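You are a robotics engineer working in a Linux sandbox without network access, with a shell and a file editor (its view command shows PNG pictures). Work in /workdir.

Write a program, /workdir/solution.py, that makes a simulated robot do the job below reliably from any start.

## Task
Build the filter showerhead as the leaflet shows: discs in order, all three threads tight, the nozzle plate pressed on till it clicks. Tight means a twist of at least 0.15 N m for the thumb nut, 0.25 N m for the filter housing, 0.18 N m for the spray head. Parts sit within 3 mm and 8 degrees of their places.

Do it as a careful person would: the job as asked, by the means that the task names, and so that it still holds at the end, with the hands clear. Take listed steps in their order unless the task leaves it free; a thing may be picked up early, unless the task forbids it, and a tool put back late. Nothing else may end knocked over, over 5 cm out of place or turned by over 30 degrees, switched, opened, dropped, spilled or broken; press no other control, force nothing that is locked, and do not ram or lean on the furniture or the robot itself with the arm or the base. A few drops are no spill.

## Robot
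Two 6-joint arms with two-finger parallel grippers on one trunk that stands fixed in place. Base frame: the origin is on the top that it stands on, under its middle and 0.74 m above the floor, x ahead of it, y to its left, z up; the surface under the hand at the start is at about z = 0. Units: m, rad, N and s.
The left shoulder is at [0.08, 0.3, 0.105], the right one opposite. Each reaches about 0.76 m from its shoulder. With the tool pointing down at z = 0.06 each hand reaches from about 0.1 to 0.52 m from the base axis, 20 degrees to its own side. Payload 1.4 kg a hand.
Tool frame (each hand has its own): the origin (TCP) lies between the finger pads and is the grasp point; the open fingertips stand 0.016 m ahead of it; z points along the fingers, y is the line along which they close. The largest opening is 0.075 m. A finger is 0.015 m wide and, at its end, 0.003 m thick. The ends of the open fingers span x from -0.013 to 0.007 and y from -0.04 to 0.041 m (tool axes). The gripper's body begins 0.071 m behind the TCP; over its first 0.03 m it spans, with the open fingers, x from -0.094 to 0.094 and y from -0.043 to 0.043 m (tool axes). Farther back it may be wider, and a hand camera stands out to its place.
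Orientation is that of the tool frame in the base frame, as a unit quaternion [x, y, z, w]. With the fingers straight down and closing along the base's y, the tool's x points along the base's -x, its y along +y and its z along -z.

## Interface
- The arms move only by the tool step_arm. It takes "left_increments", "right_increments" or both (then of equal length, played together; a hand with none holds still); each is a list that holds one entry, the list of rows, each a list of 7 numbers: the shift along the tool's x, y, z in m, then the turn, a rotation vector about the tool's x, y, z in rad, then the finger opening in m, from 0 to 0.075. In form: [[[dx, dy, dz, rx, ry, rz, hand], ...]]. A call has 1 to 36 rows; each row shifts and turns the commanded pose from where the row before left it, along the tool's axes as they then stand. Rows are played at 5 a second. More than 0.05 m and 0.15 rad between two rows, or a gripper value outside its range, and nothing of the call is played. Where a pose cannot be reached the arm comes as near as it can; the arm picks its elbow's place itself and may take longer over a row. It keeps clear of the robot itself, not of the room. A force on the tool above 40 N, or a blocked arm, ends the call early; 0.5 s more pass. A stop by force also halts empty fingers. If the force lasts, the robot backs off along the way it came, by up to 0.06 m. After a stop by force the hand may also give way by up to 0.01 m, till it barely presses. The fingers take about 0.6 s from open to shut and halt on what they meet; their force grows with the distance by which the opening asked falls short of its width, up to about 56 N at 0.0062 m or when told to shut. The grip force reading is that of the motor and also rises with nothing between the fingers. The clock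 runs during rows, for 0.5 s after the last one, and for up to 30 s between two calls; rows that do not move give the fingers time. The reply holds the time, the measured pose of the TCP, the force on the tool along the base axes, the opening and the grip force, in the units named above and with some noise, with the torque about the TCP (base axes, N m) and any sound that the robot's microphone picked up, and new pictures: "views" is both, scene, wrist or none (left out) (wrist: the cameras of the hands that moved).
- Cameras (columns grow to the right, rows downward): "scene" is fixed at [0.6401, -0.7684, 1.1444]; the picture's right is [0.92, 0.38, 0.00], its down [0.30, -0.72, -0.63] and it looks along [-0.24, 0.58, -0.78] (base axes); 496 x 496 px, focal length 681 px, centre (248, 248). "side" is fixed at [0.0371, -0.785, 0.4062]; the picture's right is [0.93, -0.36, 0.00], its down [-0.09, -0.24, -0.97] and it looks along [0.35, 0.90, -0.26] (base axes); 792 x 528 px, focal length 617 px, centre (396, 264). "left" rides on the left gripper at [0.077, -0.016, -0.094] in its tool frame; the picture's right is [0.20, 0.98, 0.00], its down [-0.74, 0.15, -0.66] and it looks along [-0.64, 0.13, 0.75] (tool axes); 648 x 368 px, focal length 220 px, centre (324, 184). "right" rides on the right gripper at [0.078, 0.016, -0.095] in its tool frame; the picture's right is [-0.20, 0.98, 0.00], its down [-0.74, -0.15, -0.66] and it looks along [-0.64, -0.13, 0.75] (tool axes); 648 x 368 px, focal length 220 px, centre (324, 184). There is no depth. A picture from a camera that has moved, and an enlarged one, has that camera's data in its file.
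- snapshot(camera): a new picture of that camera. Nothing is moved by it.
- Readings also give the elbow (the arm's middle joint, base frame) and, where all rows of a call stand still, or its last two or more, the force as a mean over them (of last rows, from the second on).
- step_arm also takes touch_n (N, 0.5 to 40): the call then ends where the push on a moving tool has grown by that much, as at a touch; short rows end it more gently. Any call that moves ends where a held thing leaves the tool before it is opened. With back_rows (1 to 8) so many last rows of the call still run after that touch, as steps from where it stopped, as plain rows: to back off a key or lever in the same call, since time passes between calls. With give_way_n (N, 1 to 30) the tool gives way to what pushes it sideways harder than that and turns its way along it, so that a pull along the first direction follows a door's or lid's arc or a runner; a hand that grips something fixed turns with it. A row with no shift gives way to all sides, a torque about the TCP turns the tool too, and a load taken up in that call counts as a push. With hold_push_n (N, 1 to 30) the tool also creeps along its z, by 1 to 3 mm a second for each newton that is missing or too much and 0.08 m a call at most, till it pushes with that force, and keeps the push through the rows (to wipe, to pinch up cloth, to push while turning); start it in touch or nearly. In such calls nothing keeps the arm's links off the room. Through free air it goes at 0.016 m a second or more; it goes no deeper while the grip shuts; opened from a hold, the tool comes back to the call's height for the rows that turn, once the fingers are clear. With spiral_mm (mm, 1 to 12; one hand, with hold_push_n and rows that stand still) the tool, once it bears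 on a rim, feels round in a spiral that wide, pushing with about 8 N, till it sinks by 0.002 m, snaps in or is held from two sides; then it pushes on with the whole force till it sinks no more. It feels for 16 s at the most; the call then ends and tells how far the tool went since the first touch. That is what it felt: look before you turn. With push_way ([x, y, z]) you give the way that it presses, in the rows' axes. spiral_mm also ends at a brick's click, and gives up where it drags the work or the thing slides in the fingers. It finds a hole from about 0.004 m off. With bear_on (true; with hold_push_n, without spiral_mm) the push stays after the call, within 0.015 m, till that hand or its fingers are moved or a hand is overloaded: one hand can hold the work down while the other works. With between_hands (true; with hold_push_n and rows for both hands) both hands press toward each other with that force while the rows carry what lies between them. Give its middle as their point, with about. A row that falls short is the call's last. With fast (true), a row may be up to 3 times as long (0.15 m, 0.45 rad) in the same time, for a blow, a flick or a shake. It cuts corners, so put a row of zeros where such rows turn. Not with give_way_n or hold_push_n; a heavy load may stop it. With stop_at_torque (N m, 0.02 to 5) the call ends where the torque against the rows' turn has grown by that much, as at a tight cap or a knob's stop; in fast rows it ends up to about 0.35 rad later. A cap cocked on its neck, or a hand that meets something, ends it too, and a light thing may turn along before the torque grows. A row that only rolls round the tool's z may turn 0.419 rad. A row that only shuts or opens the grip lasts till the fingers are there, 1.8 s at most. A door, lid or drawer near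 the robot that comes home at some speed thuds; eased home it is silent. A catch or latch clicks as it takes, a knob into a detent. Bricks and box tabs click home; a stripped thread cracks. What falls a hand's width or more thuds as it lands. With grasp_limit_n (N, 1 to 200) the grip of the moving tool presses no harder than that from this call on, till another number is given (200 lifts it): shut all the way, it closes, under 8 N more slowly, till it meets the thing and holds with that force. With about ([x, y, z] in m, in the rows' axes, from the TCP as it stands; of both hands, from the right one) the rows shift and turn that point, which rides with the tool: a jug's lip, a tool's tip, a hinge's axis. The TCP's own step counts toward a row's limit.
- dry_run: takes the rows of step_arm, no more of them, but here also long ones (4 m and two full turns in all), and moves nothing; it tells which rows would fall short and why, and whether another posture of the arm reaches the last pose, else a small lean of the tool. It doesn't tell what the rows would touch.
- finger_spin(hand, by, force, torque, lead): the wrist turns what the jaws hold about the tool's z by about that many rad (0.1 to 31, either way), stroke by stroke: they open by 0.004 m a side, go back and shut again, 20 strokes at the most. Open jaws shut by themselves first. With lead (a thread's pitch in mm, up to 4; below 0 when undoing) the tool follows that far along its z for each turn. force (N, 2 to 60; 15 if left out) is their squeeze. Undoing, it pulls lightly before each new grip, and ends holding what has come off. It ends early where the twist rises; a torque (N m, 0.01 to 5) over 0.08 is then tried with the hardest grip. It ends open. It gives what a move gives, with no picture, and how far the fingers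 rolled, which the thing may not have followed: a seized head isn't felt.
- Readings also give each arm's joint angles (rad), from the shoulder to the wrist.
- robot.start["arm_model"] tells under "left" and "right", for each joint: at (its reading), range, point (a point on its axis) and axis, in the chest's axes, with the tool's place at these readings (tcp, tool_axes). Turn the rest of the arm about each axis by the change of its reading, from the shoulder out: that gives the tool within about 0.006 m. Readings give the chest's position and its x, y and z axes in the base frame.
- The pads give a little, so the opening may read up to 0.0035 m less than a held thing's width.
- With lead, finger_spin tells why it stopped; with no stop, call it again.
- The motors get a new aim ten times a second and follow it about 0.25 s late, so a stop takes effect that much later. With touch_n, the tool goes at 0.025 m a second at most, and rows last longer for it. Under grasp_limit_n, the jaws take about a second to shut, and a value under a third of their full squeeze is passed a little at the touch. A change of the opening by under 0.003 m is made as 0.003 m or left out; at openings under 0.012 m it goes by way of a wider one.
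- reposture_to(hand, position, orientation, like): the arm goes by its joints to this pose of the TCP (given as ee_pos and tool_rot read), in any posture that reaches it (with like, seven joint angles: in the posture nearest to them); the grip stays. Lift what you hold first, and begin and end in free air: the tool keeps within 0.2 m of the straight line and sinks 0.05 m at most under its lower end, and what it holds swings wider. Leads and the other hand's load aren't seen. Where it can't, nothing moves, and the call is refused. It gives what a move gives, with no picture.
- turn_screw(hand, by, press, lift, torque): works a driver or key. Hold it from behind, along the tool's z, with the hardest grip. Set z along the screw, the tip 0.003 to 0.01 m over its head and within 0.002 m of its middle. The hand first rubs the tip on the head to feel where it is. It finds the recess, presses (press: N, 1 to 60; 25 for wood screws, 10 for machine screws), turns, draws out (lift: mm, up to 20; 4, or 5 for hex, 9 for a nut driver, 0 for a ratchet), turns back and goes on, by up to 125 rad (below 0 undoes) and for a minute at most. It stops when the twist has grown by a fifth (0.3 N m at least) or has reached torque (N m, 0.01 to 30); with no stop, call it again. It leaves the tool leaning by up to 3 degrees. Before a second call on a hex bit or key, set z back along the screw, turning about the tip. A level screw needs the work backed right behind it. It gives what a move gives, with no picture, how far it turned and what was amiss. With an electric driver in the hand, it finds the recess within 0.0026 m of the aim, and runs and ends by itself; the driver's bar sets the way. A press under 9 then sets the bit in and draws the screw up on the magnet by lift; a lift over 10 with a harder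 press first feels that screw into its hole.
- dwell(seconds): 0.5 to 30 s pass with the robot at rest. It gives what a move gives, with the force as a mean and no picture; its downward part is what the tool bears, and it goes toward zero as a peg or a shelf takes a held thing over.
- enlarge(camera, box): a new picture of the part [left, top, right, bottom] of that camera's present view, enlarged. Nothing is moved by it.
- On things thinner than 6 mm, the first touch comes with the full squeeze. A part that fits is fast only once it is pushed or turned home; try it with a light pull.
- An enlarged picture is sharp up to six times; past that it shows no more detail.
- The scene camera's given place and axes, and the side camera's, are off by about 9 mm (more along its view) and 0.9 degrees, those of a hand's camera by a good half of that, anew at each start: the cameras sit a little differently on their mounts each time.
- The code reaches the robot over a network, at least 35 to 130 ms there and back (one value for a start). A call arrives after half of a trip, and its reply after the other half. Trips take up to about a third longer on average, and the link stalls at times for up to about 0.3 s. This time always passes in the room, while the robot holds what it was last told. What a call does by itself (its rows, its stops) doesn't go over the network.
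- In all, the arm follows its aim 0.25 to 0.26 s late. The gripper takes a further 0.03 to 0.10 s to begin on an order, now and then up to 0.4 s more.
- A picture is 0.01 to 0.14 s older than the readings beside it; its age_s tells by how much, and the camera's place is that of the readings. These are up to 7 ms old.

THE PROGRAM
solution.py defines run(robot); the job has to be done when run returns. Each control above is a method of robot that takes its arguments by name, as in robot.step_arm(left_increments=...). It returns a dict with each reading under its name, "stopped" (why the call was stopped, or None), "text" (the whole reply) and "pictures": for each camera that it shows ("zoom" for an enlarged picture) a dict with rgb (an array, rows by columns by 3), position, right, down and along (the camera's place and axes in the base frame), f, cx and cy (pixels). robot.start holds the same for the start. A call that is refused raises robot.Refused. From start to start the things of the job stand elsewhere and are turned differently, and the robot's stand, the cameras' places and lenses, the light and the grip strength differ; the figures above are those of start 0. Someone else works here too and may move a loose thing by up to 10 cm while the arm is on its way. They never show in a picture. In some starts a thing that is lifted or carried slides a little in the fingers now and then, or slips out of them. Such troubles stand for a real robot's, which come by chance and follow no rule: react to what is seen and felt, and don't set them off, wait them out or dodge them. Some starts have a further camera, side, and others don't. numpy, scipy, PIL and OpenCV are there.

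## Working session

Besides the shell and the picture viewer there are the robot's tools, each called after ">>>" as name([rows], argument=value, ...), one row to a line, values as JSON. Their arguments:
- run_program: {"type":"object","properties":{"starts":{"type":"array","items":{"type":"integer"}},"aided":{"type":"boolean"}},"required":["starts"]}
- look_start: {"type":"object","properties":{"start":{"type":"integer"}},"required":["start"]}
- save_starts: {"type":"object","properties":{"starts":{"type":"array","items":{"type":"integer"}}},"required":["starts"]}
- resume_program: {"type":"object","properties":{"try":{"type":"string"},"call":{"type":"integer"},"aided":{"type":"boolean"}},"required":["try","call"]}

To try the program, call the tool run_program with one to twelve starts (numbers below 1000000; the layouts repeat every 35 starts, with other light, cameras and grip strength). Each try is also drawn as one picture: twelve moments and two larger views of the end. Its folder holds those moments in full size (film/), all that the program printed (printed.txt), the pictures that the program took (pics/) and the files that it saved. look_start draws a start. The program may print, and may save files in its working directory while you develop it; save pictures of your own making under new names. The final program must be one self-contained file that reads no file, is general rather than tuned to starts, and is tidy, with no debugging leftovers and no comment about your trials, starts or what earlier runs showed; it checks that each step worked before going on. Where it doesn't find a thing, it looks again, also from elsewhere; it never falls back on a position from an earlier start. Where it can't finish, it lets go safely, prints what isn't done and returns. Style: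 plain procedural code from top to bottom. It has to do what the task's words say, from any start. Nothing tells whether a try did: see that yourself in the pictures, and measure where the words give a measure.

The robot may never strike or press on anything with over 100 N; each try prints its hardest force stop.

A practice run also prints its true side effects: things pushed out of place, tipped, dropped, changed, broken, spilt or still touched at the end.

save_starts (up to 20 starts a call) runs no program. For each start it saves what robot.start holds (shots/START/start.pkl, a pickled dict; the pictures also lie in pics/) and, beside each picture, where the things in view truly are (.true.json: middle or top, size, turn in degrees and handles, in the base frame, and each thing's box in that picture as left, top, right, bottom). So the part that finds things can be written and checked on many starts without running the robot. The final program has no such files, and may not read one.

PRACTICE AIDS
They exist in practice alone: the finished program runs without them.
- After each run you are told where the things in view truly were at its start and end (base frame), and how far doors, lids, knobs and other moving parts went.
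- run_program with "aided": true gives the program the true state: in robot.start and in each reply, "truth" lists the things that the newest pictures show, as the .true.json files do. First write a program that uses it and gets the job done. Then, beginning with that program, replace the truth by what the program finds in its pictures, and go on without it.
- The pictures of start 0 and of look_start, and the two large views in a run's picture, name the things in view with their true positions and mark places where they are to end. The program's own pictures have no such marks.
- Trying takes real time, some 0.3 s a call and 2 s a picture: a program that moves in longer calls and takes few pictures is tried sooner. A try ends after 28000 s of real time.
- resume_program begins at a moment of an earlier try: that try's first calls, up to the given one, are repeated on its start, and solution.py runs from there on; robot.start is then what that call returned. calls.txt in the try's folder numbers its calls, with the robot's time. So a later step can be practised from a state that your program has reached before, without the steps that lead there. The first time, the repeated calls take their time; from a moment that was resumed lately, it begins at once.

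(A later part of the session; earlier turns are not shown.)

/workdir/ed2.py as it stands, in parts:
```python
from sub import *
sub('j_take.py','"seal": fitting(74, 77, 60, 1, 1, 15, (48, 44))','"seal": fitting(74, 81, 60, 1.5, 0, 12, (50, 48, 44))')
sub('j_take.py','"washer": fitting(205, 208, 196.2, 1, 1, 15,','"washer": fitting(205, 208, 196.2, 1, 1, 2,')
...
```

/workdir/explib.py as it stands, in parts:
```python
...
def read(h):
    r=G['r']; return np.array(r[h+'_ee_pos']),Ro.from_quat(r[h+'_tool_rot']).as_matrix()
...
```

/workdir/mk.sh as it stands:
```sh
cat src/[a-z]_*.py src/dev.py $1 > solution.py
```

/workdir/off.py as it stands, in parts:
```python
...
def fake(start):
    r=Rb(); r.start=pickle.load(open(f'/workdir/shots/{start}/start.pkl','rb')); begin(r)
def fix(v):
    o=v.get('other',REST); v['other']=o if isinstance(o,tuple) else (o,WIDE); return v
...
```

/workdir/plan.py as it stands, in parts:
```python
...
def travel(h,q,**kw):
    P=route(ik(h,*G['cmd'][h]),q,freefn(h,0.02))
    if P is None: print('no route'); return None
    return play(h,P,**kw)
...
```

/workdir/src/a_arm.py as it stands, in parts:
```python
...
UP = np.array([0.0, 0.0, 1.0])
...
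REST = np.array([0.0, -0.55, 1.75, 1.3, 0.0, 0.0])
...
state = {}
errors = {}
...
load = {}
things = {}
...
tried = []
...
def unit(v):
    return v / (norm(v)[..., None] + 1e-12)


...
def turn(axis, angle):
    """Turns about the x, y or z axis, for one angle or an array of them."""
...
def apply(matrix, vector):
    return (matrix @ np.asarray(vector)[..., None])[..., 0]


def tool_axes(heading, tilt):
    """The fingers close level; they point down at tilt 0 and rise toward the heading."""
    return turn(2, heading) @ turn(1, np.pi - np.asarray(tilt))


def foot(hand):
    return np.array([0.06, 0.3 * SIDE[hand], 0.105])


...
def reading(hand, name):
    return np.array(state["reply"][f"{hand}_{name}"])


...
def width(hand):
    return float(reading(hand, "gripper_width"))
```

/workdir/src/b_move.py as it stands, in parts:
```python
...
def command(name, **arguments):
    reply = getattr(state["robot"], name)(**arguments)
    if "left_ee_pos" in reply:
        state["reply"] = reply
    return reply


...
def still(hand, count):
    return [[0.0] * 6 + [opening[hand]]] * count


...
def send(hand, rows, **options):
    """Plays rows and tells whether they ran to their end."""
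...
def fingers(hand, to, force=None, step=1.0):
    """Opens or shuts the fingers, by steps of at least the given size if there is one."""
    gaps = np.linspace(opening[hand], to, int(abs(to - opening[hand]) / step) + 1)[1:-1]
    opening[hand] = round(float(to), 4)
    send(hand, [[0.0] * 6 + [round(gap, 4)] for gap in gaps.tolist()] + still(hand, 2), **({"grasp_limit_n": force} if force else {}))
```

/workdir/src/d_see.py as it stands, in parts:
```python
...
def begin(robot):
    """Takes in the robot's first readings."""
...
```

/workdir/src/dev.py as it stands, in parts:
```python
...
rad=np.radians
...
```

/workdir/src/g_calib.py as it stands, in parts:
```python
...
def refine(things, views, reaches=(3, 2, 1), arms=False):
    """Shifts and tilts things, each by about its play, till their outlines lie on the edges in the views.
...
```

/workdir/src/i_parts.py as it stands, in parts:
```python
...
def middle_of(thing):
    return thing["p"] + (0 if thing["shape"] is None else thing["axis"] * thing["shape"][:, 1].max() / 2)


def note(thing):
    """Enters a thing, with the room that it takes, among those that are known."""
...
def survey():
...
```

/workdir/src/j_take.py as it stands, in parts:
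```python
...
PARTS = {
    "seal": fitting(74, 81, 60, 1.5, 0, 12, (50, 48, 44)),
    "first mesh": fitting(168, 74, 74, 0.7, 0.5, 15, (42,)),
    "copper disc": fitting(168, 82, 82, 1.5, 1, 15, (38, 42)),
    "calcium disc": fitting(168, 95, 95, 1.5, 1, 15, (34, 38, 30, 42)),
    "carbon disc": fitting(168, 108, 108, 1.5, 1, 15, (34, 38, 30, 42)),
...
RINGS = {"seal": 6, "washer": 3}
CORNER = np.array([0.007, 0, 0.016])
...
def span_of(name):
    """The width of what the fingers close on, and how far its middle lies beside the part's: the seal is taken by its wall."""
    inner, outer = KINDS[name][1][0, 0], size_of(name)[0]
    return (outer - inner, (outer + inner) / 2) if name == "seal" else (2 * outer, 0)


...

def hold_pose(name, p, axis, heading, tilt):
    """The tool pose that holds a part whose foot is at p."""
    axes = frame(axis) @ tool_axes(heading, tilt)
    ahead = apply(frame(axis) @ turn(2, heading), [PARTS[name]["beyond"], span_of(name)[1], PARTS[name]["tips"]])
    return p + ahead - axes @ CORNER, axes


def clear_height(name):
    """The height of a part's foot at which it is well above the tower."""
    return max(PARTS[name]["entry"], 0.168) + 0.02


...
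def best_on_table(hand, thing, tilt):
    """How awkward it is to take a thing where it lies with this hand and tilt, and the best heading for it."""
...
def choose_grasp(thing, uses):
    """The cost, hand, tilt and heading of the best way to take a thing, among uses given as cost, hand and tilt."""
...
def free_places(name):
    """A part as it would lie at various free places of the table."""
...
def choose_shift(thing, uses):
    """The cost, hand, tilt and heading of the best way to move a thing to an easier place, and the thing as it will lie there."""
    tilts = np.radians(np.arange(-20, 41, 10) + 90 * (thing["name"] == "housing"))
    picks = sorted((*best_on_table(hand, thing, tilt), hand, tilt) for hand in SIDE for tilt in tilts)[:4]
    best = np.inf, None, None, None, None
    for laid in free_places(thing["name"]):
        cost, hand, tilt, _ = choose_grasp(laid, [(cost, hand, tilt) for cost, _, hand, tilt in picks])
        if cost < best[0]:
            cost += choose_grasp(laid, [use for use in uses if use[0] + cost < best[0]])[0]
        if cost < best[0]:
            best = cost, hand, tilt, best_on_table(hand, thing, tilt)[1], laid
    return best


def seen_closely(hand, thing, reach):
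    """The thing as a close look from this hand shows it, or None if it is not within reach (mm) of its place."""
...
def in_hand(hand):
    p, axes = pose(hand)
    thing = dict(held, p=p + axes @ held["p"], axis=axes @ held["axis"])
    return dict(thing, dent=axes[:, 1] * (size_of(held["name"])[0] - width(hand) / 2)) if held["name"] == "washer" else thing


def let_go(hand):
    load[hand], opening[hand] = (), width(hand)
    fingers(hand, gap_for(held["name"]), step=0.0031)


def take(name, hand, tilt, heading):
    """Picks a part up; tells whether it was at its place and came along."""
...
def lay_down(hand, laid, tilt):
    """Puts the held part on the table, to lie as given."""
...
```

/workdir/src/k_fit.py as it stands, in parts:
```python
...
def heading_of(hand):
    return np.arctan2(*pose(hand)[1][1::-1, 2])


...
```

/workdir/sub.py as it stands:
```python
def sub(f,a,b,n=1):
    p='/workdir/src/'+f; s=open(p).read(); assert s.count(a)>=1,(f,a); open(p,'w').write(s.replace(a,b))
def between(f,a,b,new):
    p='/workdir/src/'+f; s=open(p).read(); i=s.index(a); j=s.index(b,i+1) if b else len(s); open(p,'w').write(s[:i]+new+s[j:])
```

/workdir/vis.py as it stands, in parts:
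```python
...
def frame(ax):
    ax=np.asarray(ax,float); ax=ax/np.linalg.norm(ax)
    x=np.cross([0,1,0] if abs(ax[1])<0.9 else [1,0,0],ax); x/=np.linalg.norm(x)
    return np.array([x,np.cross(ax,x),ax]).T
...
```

View /workdir/m.png

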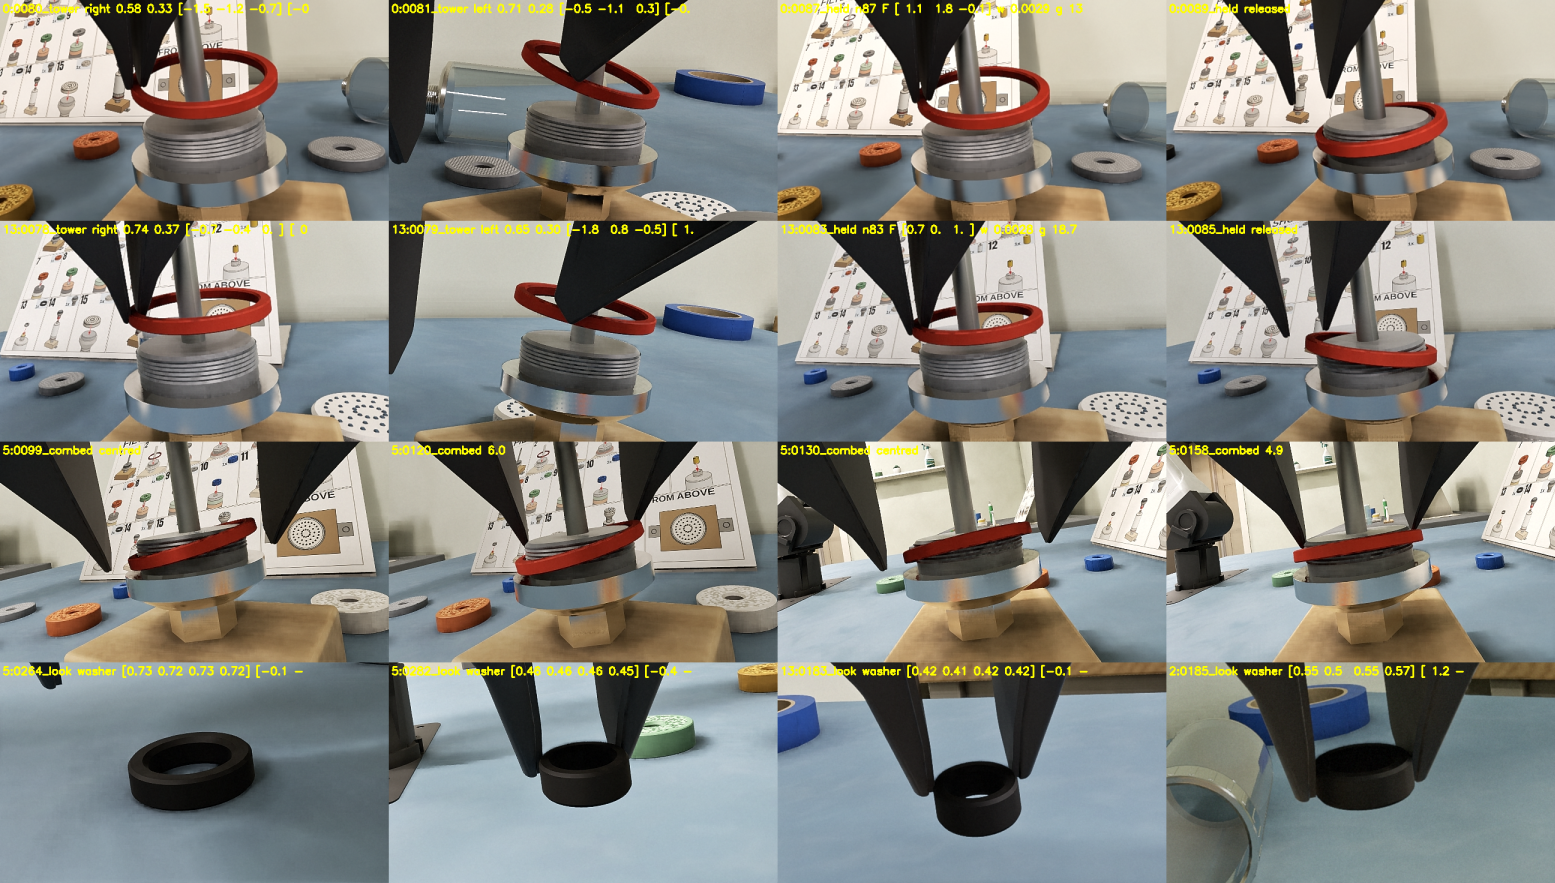

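```bash
cd /workdir; cat > ed3.py <<'EOF'
from sub import *
between('j_take.py','def hold_pose(','def clear_height(','''def hold_pose(name, p, axis, heading, tilt):
    """The tool pose that holds a part whose foot is at p. A ring overhangs its rest, so there the fingers reach under its foot."""
    axes = frame(axis) @ tool_axes(heading, tilt)
    beyond = PARTS[name]["beyond"] - 0.004 * max(1 - 2 * tilt, 0)
    tips = -0.0015 if name in RINGS and 0.011 < p[2] < 0.025 else PARTS[name]["tips"]
    return p + apply(frame(axis) @ turn(2, heading), [beyond, span_of(name)[1], tips]) - axes @ CORNER, axes


''')
sub('j_take.py','tilts = np.radians(np.arange(-20, 41, 10) + 90 * (thing["name"] == "housing"))','tilts = np.radians(range(70, 131, 10) if thing["name"] == "housing" else range(0, 41, 10))')
EOF
python3 ed3.py; cat > e30.py <<'EOF'
TRY=[0,3]
def grip(hand,name):
    to,lim=TRY
    f0=reading(hand,'ft_force')[2]
    fingers(hand,to,lim); send(hand,still(hand,3)); state['g']=f"w {width(hand)} g {reading(hand,'grasp_force')} dFz {f0:.1f} {reading(hand,'ft_force')[2]:.1f}"; return True
_say=say
def say(*a):
    if str(a[0]).startswith(('STOP','RES','GAP')): _say(*a)
def locate(name):
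    travel('right',REST); r=command('step_arm',right_increments=[still('right',1)],views='both')
    t=[t for t in r['truth'] if t['name'].startswith('rubber')][0]
    note(dict(things[name],p=(np.array(t['centre'])+state['shift'])*[1,1,0],axis=UP))
def report(hand,tag):
    t=seen_closely(hand,in_hand(hand),4)
    say('RES',state['n'],tag,state['g'],'gap',state['gaps'][-1],'| inhand',t and np.round((t['p']-in_hand(hand)['p'])@turn(2,heading_of(hand))*1000,1),t and round(np.degrees(np.arccos(min(1,t['axis']@in_hand(hand)['axis'])))),width(hand),reading(hand,'grasp_force'))
def run(robot):
    begin(robot); survey(); name='washer'; hand='right'
    r=command('step_arm',right_increments=[still('right',1)],views='both')
    state['shift']=middle_of(things[name])-np.array([t for t in r['truth'] if t['name'].startswith('rubber')][0]['centre'])
    for lim in (200,15):
        out=[]
        for a,b in ((0.075,0.052),(0.07,0.052),(0.057,0.052),(0.0368,0.0162),(0.03,0.0162),(0.0212,0.0162)):
            fingers(hand,a,lim); w=width(hand); fingers(hand,b,lim); w1=width(hand); send(hand,still(hand,3)); out.append((w,w1,width(hand)))
        say('GAP',lim,out)
    PARTS[name].update(beyond=0)
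    cost,_,tilt,heading=choose_grasp(things[name],[(0.02*k,hand,rad(t)) for k,t in enumerate((42,30,20,10,0))])
    places=free_places(name); spot_=min(places[:40],key=lambda t:best_on_table(hand,t,rad(42))[0]+best_on_table(hand,t,tilt)[0])
    try:
        if take(name,hand,tilt,heading): report(hand,f'post {np.degrees([tilt,heading]).round()}'); lay_down(hand,spot_,tilt)
    except Slip: let_go(hand); say('RES slip')
    tilt=rad(42)
    for tips,beyond,to,lim in ((-1,0,0,3),(0,0,0,3),(0.6,0,0,3),(-1,0,0,2),(0,0,0,2),(0,-1,0,2),(0,1,0,2),(0,2,0,2),(0,0,0,5),(-1,0,0.0135,200),(0,0,0.0135,200),(0.6,0,0.0135,200)):
        locate(name); tried.clear()
        TRY[:]=to,lim; PARTS[name].update(tips=tips/1000,beyond=beyond/1000)
        try:
            if not take(name,hand,tilt,best_on_table(hand,things[name],tilt)[1]): say('RES not seen'); continue
            report(hand,(tips,beyond,to,lim)); lay_down(hand,spot_,tilt)
        except Slip:
            let_go(hand); say('RES slip',(tips,beyond,to,lim),state['g'])
EOF
sh mk.sh e30.py; python3 -c "import solution"
```

```text
(no output)
```

>>> run_program(starts=[2,5,13,8], aided=true)

```text
start 2: the program ran to its end; ended at 900 s after 568 calls; force stops 0; side effects: none; picture: runs/051_start2/film.png
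truly, at the start (base frame, m): housing seal middle [0.34, -0.215, 0.02], turned -90.0 degrees; mesh screen middle [0.306, 0.05, 0.004], turned -8.0 degrees; copper filter disc middle [0.174, 0.219, 0.007], turned 117.0 degrees; calcium filter disc middle [0.514, -0.141, 0.007], turned -2.0 degrees; carbon filter disc middle [0.393, 0.057, 0.007], turned -52.0 degrees; clay filter disc middle [0.225, 0.084, 0.007], turned -126.0 degrees; zeolite filter disc middle [0.443, 0.291, 0.007], turned -33.0 degrees; mesh screen middle [0.505, -0.015, 0.004], turned 82.0 degrees; flow limiter middle [0.457, -0.177, 0.01], turned 42.0 degrees; rubber washer middle [0.34, -0.28, 0.02], turned -90.0 degrees; thumb nut middle [0.44, 0.129, 0.007], turned -9.0 degrees; filter housing middle [0.554, -0.393, 0.029], turned -13.0 degrees; spray head middle [0.293, -0.123, 0.031], turned -63.0 degrees; nozzle plate middle [0.334, -0.477, 0.007], turned -164.0 degrees; leaflet middle [0.672, 0.128, 0.133], turned -90.0 degrees
truly, at the end (base frame, m): housing seal middle [0.34, -0.215, 0.02], turned -90.0 degrees; mesh screen middle [0.306, 0.05, 0.004], turned -8.0 degrees; copper filter disc middle [0.174, 0.219, 0.007], turned 117.0 degrees; calcium filter disc middle [0.514, -0.141, 0.007], turned -2.0 degrees; carbon filter disc middle [0.393, 0.057, 0.007], turned -52.0 degrees; clay filter disc middle [0.225, 0.084, 0.007], turned -126.0 degrees; zeolite filter disc middle [0.443, 0.291, 0.007], turned -33.0 degrees; mesh screen middle [0.505, -0.015, 0.004], turned 82.0 degrees; flow limiter middle [0.457, -0.177, 0.01], turned 42.0 degrees; rubber washer middle [0.356, 0.143, 0.003], turned 3.0 degrees; thumb nut middle [0.44, 0.129, 0.007], turned -9.0 degrees; filter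 housing middle [0.554, -0.393, 0.029], turned -13.0 degrees; spray head middle [0.293, -0.123, 0.031], turned -63.0 degrees; nozzle plate middle [0.334, -0.477, 0.007], turned -164.0 degrees; leaflet middle [0.672, 0.128, 0.133], turned -90.0 degrees

start 5: the program ran to its end; ended at 376 s after 182 calls; force stops 0; side effects: none; picture: runs/051_start5/film.png
truly, at the start (base frame, m): housing seal middle [0.29, -0.165, 0.02], turned -90.0 degrees; copper filter disc middle [0.337, 0.367, 0.007], turned 33.0 degrees; calcium filter disc middle [0.458, -0.046, 0.007], turned -131.0 degrees; carbon filter disc middle [0.321, 0.213, 0.007], turned -31.0 degrees; clay filter disc middle [0.399, 0.167, 0.007], turned -167.0 degrees; zeolite filter disc middle [0.232, 0.242, 0.007], turned 163.0 degrees; mesh screen middle [0.399, 0.289, 0.004], turned 11.0 degrees; flow limiter middle [0.296, -0.37, 0.01], turned 5.0 degrees; rubber washer middle [0.282, -0.233, 0.016], turned -83.0 degrees; thumb nut middle [0.483, 0.194, 0.007], turned 160.0 degrees; filter housing middle [0.576, -0.175, 0.029], turned 85.0 degrees; spray head middle [0.45, -0.27, 0.031], turned -165.0 degrees; nozzle plate middle [0.393, -0.376, 0.007], turned 51.0 degrees; leaflet middle [0.643, 0.159, 0.133], turned -86.0 degrees; masking tape middle [0.68, -0.56, 0.013], turned -95.0 degrees
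truly, at the end (base frame, m): housing seal middle [0.29, -0.165, 0.02], turned -90.0 degrees; mesh screen middle [0.246, 0.003, 0.004], turned 132.0 degrees; copper filter disc middle [0.337, 0.367, 0.007], turned 33.0 degrees; calcium filter disc middle [0.458, -0.046, 0.007], turned -131.0 degrees; carbon filter disc middle [0.321, 0.213, 0.007], turned -31.0 degrees; clay filter disc middle [0.399, 0.167, 0.007], turned -167.0 degrees; zeolite filter disc middle [0.232, 0.242, 0.007], turned 163.0 degrees; mesh screen middle [0.399, 0.289, 0.004], turned 11.0 degrees; flow limiter middle [0.296, -0.37, 0.01], turned 5.0 degrees; rubber washer middle [0.286, -0.23, 0.016], turned -123.0 degrees; thumb nut middle [0.483, 0.194, 0.007], turned 160.0 degrees; filter housing middle [0.576, -0.175, 0.029], turned 85.0 degrees; spray head middle [0.45, -0.27, 0.031], turned -165.0 degrees; nozzle plate middle [0.393, -0.376, 0.007], turned 51.0 degrees; leaflet middle [0.643, 0.159, 0.133], turned -86.0 degrees

start 13: the program crashed; ended at 599 s after 355 calls; force stops 0; side effects: none; picture: runs/051_start13/film.png
truly, at the start (base frame, m): housing seal middle [0.351, -0.219, 0.019], turned -93.0 degrees; mesh screen middle [0.52, 0.139, 0.004], turned -164.0 degrees; copper filter disc middle [0.49, 0.333, 0.007], turned 81.0 degrees; calcium filter disc middle [0.325, 0.108, 0.007], turned 118.0 degrees; carbon filter disc middle [0.454, 0.245, 0.007], turned -145.0 degrees; clay filter disc middle [0.217, 0.084, 0.007], turned 78.0 degrees; zeolite filter disc middle [0.305, 0.206, 0.007], turned -119.0 degrees; mesh screen middle [0.314, -0.047, 0.004], turned 84.0 degrees; flow limiter middle [0.566, -0.163, 0.01], turned 118.0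 degrees; rubber washer middle [0.34, -0.28, 0.02], turned -90.0 degrees; thumb nut middle [0.536, 0.218, 0.007], turned 102.0 degrees; filter housing middle [0.204, -0.409, 0.029], turned 137.0 degrees; spray head middle [0.524, 0.011, 0.031], turned 78.0 degrees; nozzle plate middle [0.494, -0.117, 0.007], turned -17.0 degrees; leaflet middle [0.697, 0.143, 0.133], turned -91.0 degrees
truly, at the end (base frame, m): housing seal middle [0.351, -0.219, 0.019], turned -93.0 degrees; mesh screen middle [0.52, 0.139, 0.004], turned -164.0 degrees; copper filter disc middle [0.49, 0.333, 0.007], turned 81.0 degrees; calcium filter disc middle [0.325, 0.108, 0.007], turned 118.0 degrees; carbon filter disc middle [0.454, 0.245, 0.007], turned -145.0 degrees; clay filter disc middle [0.217, 0.084, 0.007], turned 78.0 degrees; zeolite filter disc middle [0.305, 0.206, 0.007], turned -119.0 degrees; mesh screen middle [0.314, -0.047, 0.004], turned 84.0 degrees; flow limiter middle [0.566, -0.163, 0.01], turned 118.0 degrees; rubber washer middle [0.264, 0.219, 0.003], turned 154.0 degrees; thumb nut middle [0.536, 0.218, 0.007], turned 102.0 degrees; filter housing middle [0.204, -0.409, 0.029], turned 137.0 degrees; spray head middle [0.524, 0.011, 0.031], turned 78.0 degrees; nozzle plate middle [0.494, -0.117, 0.007], turned -17.0 degrees; leaflet middle [0.697, 0.143, 0.133], turned -91.0 degrees
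Traceback (most recent call last):
  File "solution.py", line 1752, in run
    if not take(name,hand,tilt,best_on_table(hand,things[name],tilt)[1]): say('RES not seen'); continue
           ~~~~^^^^^^^^^^^^^^^^^^^^^^^^^^^^^^^^^^^^^^^^^^^^^^^^^^^^^^^^^
  File "solution.py", line 1284, in take
    travel(hand, joints_for(hand, p + LIFTS[-1], axes))
    ~~~~~~^^^^^^^^^^^^^^^^^^^^^^^^^^^^^^^^^^^^^^^^^^^^^
  File "solution.py", line 437, in travel
    raise Trouble(f"the {hand} arm was stopped on its way")
<run_path>.Trouble: the right arm was stopped on its way

start 8: the program ran to its end; ended at 877 s after 605 calls; force stops 0; side effects: none; picture: runs/051_start8/film.png
truly, at the start (base frame, m): housing seal middle [0.221, 0.032, 0.02], turned -135.0 degrees; mesh screen middle [0.55, 0.181, 0.004], turned 110.0 degrees; copper filter disc middle [0.509, 0.107, 0.007], turned -24.0 degrees; calcium filter disc middle [0.291, 0.366, 0.007], turned -157.0 degrees; carbon filter disc middle [0.328, -0.007, 0.007], turned -65.0 degrees; clay filter disc middle [0.48, 0.224, 0.007], turned -45.0 degrees; zeolite filter disc middle [0.443, 0.005, 0.007], turned -59.0 degrees; mesh screen middle [0.658, 0.23, 0.004], turned 46.0 degrees; flow limiter middle [0.078, -0.013, 0.01], turned -9.0 degrees; rubber washer middle [0.178, -0.005, 0.016], turned -140.0 degrees; thumb nut middle [0.574, 0.45, 0.007], turned 56.0 degrees; filter housing middle [0.193, -0.145, 0.029], turned 7.0 degrees; spray head middle [0.397, -0.23, 0.031], turned -95.0 degrees; nozzle plate middle [0.534, -0.094, 0.007], turned 2.0 degrees; masking tape middle [0.226, -0.523, 0.013], turned -140.0 degrees; leaflet middle [0.752, 0.089, 0.133], turned -134.0 degrees
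truly, at the end (base frame, m): housing seal middle [0.221, 0.032, 0.02], turned -135.0 degrees; mesh screen middle [0.55, 0.181, 0.004], turned 110.0 degrees; copper filter disc middle [0.509, 0.107, 0.007], turned -24.0 degrees; calcium filter disc middle [0.291, 0.366, 0.007], turned -157.0 degrees; carbon filter disc middle [0.328, -0.007, 0.007], turned -65.0 degrees; clay filter disc middle [0.48, 0.224, 0.007], turned -45.0 degrees; zeolite filter disc middle [0.443, 0.005, 0.007], turned -59.0 degrees; mesh screen middle [0.658, 0.23, 0.004], turned 46.0 degrees; flow limiter middle [0.078, -0.013, 0.01], turned -9.0 degrees; rubber washer middle [0.52, 0.035, 0.003], turned 6.0 degrees; thumb nut middle [0.574, 0.45, 0.007], turned 56.0 degrees; filter housing middle [0.193, -0.145, 0.029], turned 7.0 degrees; spray head middle [0.397, -0.23, 0.031], turned -95.0 degrees; nozzle plate middle [0.534, -0.094, 0.007], turned 2.0 degrees; leaflet middle [0.752, 0.089, 0.133], turned -134.0 degrees
```

```bash
cd /workdir; for s in 2 5 13 8; do echo "--- $s"; cat runs/051_start$s/log.txt | cut -c1-190; done
```

```text
--- 2
GAP 200 [(0.075, 0.052, 0.052), (0.07, 0.052, 0.052), (0.057, 0.052, 0.052), (0.037, 0.016, 0.016), (0.03, 0.016, 0.016), (0.021, 0.016, 0.016)]
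GAP 15 [(0.0746, 0.0536, 0.0536), (0.0696, 0.0518, 0.0518), (0.0568, 0.0508, 0.0508), (0.0358, 0.0178, 0.0178), (0.0298, 0.015, 0.015), (0.021, 0.015, 0.015)]
RES 108 post [42. 78.] w 0.014 g 6.3 dFz -0.9 0.0 gap -0.4 | inhand [ 2.3 -0.5 -0.4] 0 0.0134 3.0
RES 143 (-1, 0, 0, 3) w 0.0108 g 3.7 dFz 2.6 0.3 gap 2.0 | inhand [ 0.1 -0.6  0.6] 2 0.0108 4.1
RES 185 (0, 0, 0, 3) w 0.011 g 3.7 dFz 2.9 1.5 gap 0.6 | inhand [ 1.2  1.3 -0.1] 1 0.011 3.9
RES 221 (0.6, 0, 0, 3) w 0.013 g 2.5 dFz 2.3 0.3 gap 0.6 | inhand [-2.1  0.2  0.5] 2 0.013 2.7
RES 260 (-1, 0, 0, 2) w 0.0132 g 2.4 dFz 4.2 0.9 gap 1.6 | inhand [-2.4  0.1  0.3] 1 0.0132 3.0
RES 297 (0, 0, 0, 2) w 0.0128 g 3.0 dFz 4.7 0.0 gap 1.4 | inhand [ 0.4 -0.1  0.6] 2 0.0128 3.1
STOP 332 stopped in row 4 (right hand): the held thing left the tool; the commanded pose is now the measured one
RES slip (0, -1, 0, 2) w 0.018 g 2.3 dFz 4.9 3.4
RES 359 (0, 1, 0, 2) w 0.0132 g 2.4 dFz 7.0 1.9 gap 1.2 | inhand [-0.3  0.   0.6] 2 0.0132 2.9
RES 398 (0, 2, 0, 2) w 0.0136 g 2.3 dFz 6.0 1.9 gap 1.6 | inhand [ 2.  -0.   0.5] 1 0.0138 2.6
RES 439 (0, 0, 0, 5) w 0.0116 g 5.6 dFz 6.9 0.5 gap 0.8 | inhand [ 2.1 -0.4 -0.5] 2 0.0116 5.3
RES 478 (-1, 0, 0.0135, 200) w 0.0136 g 2.8 dFz 6.4 2.5 gap 2.1 | inhand [ 1.5 -0.   0.6] 1 0.0136 2.6
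STOP 486 stopped in row 1 (right hand): the held thing left the tool; the commanded pose is now the measured one
RES slip (-1, 0, 0.0135, 200) w 0.0136 g 2.8 dFz 6.4 2.5
RES 516 (0, 0, 0.0135, 200) w 0.0136 g 2.9 dFz 3.8 2.4 gap 0.8 | inhand [ 2.1 -0.4 -0.4] 1 0.0136 3.2
RES 552 (0.6, 0, 0.0135, 200) w 0.0138 g 2.9 dFz 3.8 1.1 gap 1.1 | inhand [ 1.6 -0.1  0.8] 2 0.0138 2.4
--- 5
GAP 200 [(0.0749, 0.052, 0.052), (0.0699, 0.052, 0.052), (0.0569, 0.052, 0.052), (0.0369, 0.0161, 0.0161), (0.0299, 0.0161, 0.0161), (0.0211, 0.0161, 0.0161)]
GAP 15 [(0.0749, 0.051, 0.051), (0.0699, 0.0525, 0.0525), (0.0564, 0.0536, 0.0536), (0.0361, 0.0151, 0.0151), (0.0302, 0.0166, 0.0166), (0.0216, 0.0159, 0.0159)]
RES 109 post [ 0. 24.] w 0.0226 g 3.8 dFz 2.3 1.7 gap -0.2 | inhand None None 0.0003 0.0
RES not seen
RES not seen
RES not seen
RES not seen
RES not seen
RES not seen
RES not seen
RES not seen
RES not seen
RES not seen
RES not seen
RES not seen
--- 13
GAP 200 [(0.075, 0.052, 0.052), (0.0699, 0.052, 0.052), (0.057, 0.052, 0.052), (0.037, 0.0161, 0.0161), (0.0299, 0.0161, 0.0161), (0.0209, 0.0161, 0.0161)]
GAP 15 [(0.0745, 0.0536, 0.0536), (0.0697, 0.0515, 0.0515), (0.0566, 0.0536, 0.0536), (0.0357, 0.0177, 0.0177), (0.0297, 0.0177, 0.0177), (0.0207, 0.0177, 0.0177)]
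RES 108 post [42.  6.] w 0.0136 g 2.3 dFz 0.9 0.3 gap -0.2 | inhand [ 2.4 -0.5  0.4] 0 0.0136 3.6
RES 149 (-1, 0, 0, 3) w 0.0122 g 4.1 dFz 6.8 0.4 gap 1.8 | inhand [1.6 0.  0.7] 3 0.0122 4.2
RES 189 (0, 0, 0, 3) w 0.0131 g 2.5 dFz 2.6 2.1 gap 1.1 | inhand [-1.6 -0.3  0.9] 2 0.0131 3.2
RES 227 (0.6, 0, 0, 3) w 0.0117 g 5.3 dFz 3.3 0.7 gap 0.2 | inhand [ 3.3 -0.4  0.5] 3 0.0117 5.5
RES 270 (-1, 0, 0, 2) w 0.0126 g 3.8 dFz 4.7 1.7 gap 1.9 | inhand [ 2.2 -0.   0.7] 2 0.0126 3.7
RES 314 (0, 0, 0, 2) w 0.0315 g 1.2 dFz 7.5 5.4 gap 1.0 | inhand None None 0.0 40.3
RES not seen
RES not seen
--- 8
GAP 200 [(0.075, 0.0519, 0.0519), (0.0699, 0.0519, 0.0519), (0.057, 0.0519, 0.0519), (0.0369, 0.0159, 0.0159), (0.03, 0.0159, 0.0159), (0.021, 0.0159, 0.0159)]
GAP 15 [(0.075, 0.051, 0.051), (0.0699, 0.0519, 0.0519), (0.057, 0.051, 0.051), (0.036, 0.018, 0.018), (0.03, 0.0165, 0.0165), (0.0213, 0.0153, 0.0153)]
RES 109 post [ 42. 126.] w 0.0123 g 4.4 dFz 1.2 0.7 gap -0.2 | inhand [0.4 0.2 2.3] 4 0.0123 3.9
RES 149 (-1, 0, 0, 3) w 0.0111 g 5.7 dFz 5.8 0.9 gap 2.5 | inhand [ 2.4 -0.1  0.9] 3 0.0111 6.1
RES 192 (0, 0, 0, 3) w 0.0126 g 4.1 dFz 3.2 -0.4 gap 1.6 | inhand [ 2.5 -0.2  0.2] 1 0.0126 3.8
RES 227 (0.6, 0, 0, 3) w 0.0135 g 3.2 dFz 2.5 1.2 gap 0.8 | inhand [ 2.3 -0.6  0.3] 1 0.0135 3.2
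RES 265 (-1, 0, 0, 2) w 0.0135 g 2.1 dFz 4.7 1.4 gap 2.1 | inhand [-0.2 -0.1  0.1] 1 0.0135 2.7
RES 298 (0, 0, 0, 2) w 0.0132 g 3.4 dFz 1.0 0.4 gap 0.6 | inhand [ 2.8 -0.5 -0.8] 1 0.0132 3.5
RES 334 (0, -1, 0, 2) w 0.0135 g 3.1 dFz 4.1 0.5 gap 0.5 | inhand [ 1.8 -0.4 -0.8] 1 0.0135 2.7
RES 380 (0, 1, 0, 2) w 0.0135 g 3.1 dFz 5.0 0.9 gap 1.3 | inhand [-0.2 -0.1  0.5] 1 0.0135 2.7
RES 422 (0, 2, 0, 2) w 0.0135 g 2.7 dFz 1.2 0.3 gap 0.6 | inhand [ 1.7  0.2 -0.4] 2 0.0135 2.3
RES 467 (0, 0, 0, 5) w 0.0105 g 5.0 dFz 2.9 2.2 gap 1.0 | inhand [-2.3  1.3  2. ] 3 0.0105 4.7
RES 508 (-1, 0, 0.0135, 200) w 0.0135 g 1.9 dFz 0.6 1.9 gap 2.0 | inhand [-0.3 -0.1 -0.3] 1 0.0135 3.1
RES 550 (0, 0, 0.0135, 200) w 0.012 g 5.3 dFz 6.1 4.2 gap 1.6 | inhand [ 2.7 -0.2  0.2] 1 0.012 5.2
RES 591 (0.6, 0, 0.0135, 200) w 0.0123 g 4.5 dFz 5.6 1.4 gap 0.6 | inhand [ 3.1 -0.3  0. ] 1 0.0123 4.8
```

```bash
cd /workdir; cat > t_dent.py <<'EOF'
from off import *
import off
fake(0)
V=[]
for f in sorted(glob.glob('runs/051_start*/views/*_look.pkl')):
    v=fix(pickle.load(open(f,'rb')))
    if 'dent' in v['first'][0] and v['gap']>0.008: V.append(v)
V=V[::2]; print(len(V))
def make(k,e1,e2,s):
    def dented(points,thing):
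        bulge=np.cross(thing["axis"],thing["dent"]); out=unit(points-np.outer(points@thing["axis"],thing["axis"]))
        a,b=out@unit(bulge),out@unit(thing['dent'])
        return points+k*np.outer(np.sign(a)*abs(a)**e1,bulge)-s*np.outer(np.sign(b)*abs(b)**e2,thing['dent'])
    return dented
for par in [(0.8,3,3,1),(0.6,3,3,0.85),(0.4,3,3,0.85),(0.6,1,1,0.85),(0.45,1,1,0.85),(0.3,1,1,0.85),(0.45,1,1,0.7),(0.45,1,1,1)]:
    off.dented=make(*par); S=[];X=[]
    for v in V:
        errors.update(v['errors']); t0=v['first'][0]; t=dict(t0,play=(0.002,0.003,0.2)); S.append(refine([t],[v],(4,4,2,1,0.5))[0])
        X.append((t['p']-t0['p'])@np.array([unit(np.cross(t0['dent'],UP)),unit(t0['dent']),UP]).T*1000)
    print(par,np.mean(S).round(3),np.mean(X,0).round(1),np.std(X,0).round(1))
EOF
python3 t_dent.py
```

```text
15
(0.8, 3, 3, 1) 0.481 [ 0.4 -0.1  0.7] [0.8 0.4 0.4]
(0.6, 3, 3, 0.85) 0.467 [ 1.2 -0.2  0.3] [0.8 0.4 0.4]
(0.4, 3, 3, 0.85) 0.459 [ 1.1 -0.1  0.3] [0.8 0.4 0.4]
(0.6, 1, 1, 0.85) 0.511 [ 0.  -0.1  0.5] [0.7 0.2 0.4]
(0.45, 1, 1, 0.85) 0.511 [ 0.  -0.1  0.5] [0.8 0.3 0.5]
(0.3, 1, 1, 0.85) 0.544 [ 0.6 -0.2 -0. ] [0.9 0.3 0.5]
(0.45, 1, 1, 0.7) 0.476 [0.8 0.1 0.3] [0.5 0.4 0.4]
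(0.45, 1, 1, 1) 0.523 [-1.2 -0.3  0.4] [0.7 0.3 0.5]
```

```bash
cd /workdir; python3 - <<'EOF'
s=open('t_dent.py').read()
s=s[:s.index('def make')]+'''def make(k,s,scale):
    def dented(points,thing):
        bulge=np.cross(thing["axis"],thing["dent"]); out=points-np.outer(points@thing["axis"],thing["axis"]); out=out/0.0104 if scale else unit(out)
        return points+k*np.outer(out@unit(bulge),bulge)-s*np.outer(out@unit(thing['dent']),thing['dent'])
    return dented
for par in [(k,s,sc) for sc in (0,1) for k in (0,0.15,0.3) for s in (0.85,0.95)]:
'''+s[s.index('    off.dented'):]
open('t_dent.py','w').write(s)
EOF
python3 t_dent.py
```

```text
15
(0, 0.85, 0) 0.566 [ 0.3 -0.4 -0.2] [1.1 0.3 0.4]
(0, 0.95, 0) 0.584 [-1.1 -0.4  0.1] [0.9 0.3 0.4]
(0.15, 0.85, 0) 0.554 [ 0.2 -0.3 -0.1] [1.1 0.4 0.5]
(0.15, 0.95, 0) 0.581 [-0.9 -0.4  0.1] [0.9 0.3 0.4]
(0.3, 0.85, 0) 0.544 [ 0.6 -0.2 -0. ] [0.9 0.3 0.5]
(0.3, 0.95, 0) 0.562 [-0.7 -0.3  0.2] [0.9 0.3 0.4]
(0, 0.85, 1) 0.589 [ 0.3 -0.3 -0.2] [1.  0.3 0.3]
(0, 0.95, 1) 0.605 [-0.8 -0.3  0.1] [0.9 0.2 0.4]
(0.15, 0.85, 1) 0.571 [ 0.3 -0.3 -0.1] [1.  0.4 0.5]
(0.15, 0.95, 1) 0.597 [-0.6 -0.4  0. ] [0.9 0.2 0.4]
(0.3, 0.85, 1) 0.568 [ 0.5 -0.3 -0. ] [1.  0.3 0.5]
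(0.3, 0.95, 1) 0.575 [-0.5 -0.2  0.1] [0.9 0.4 0.4]
```

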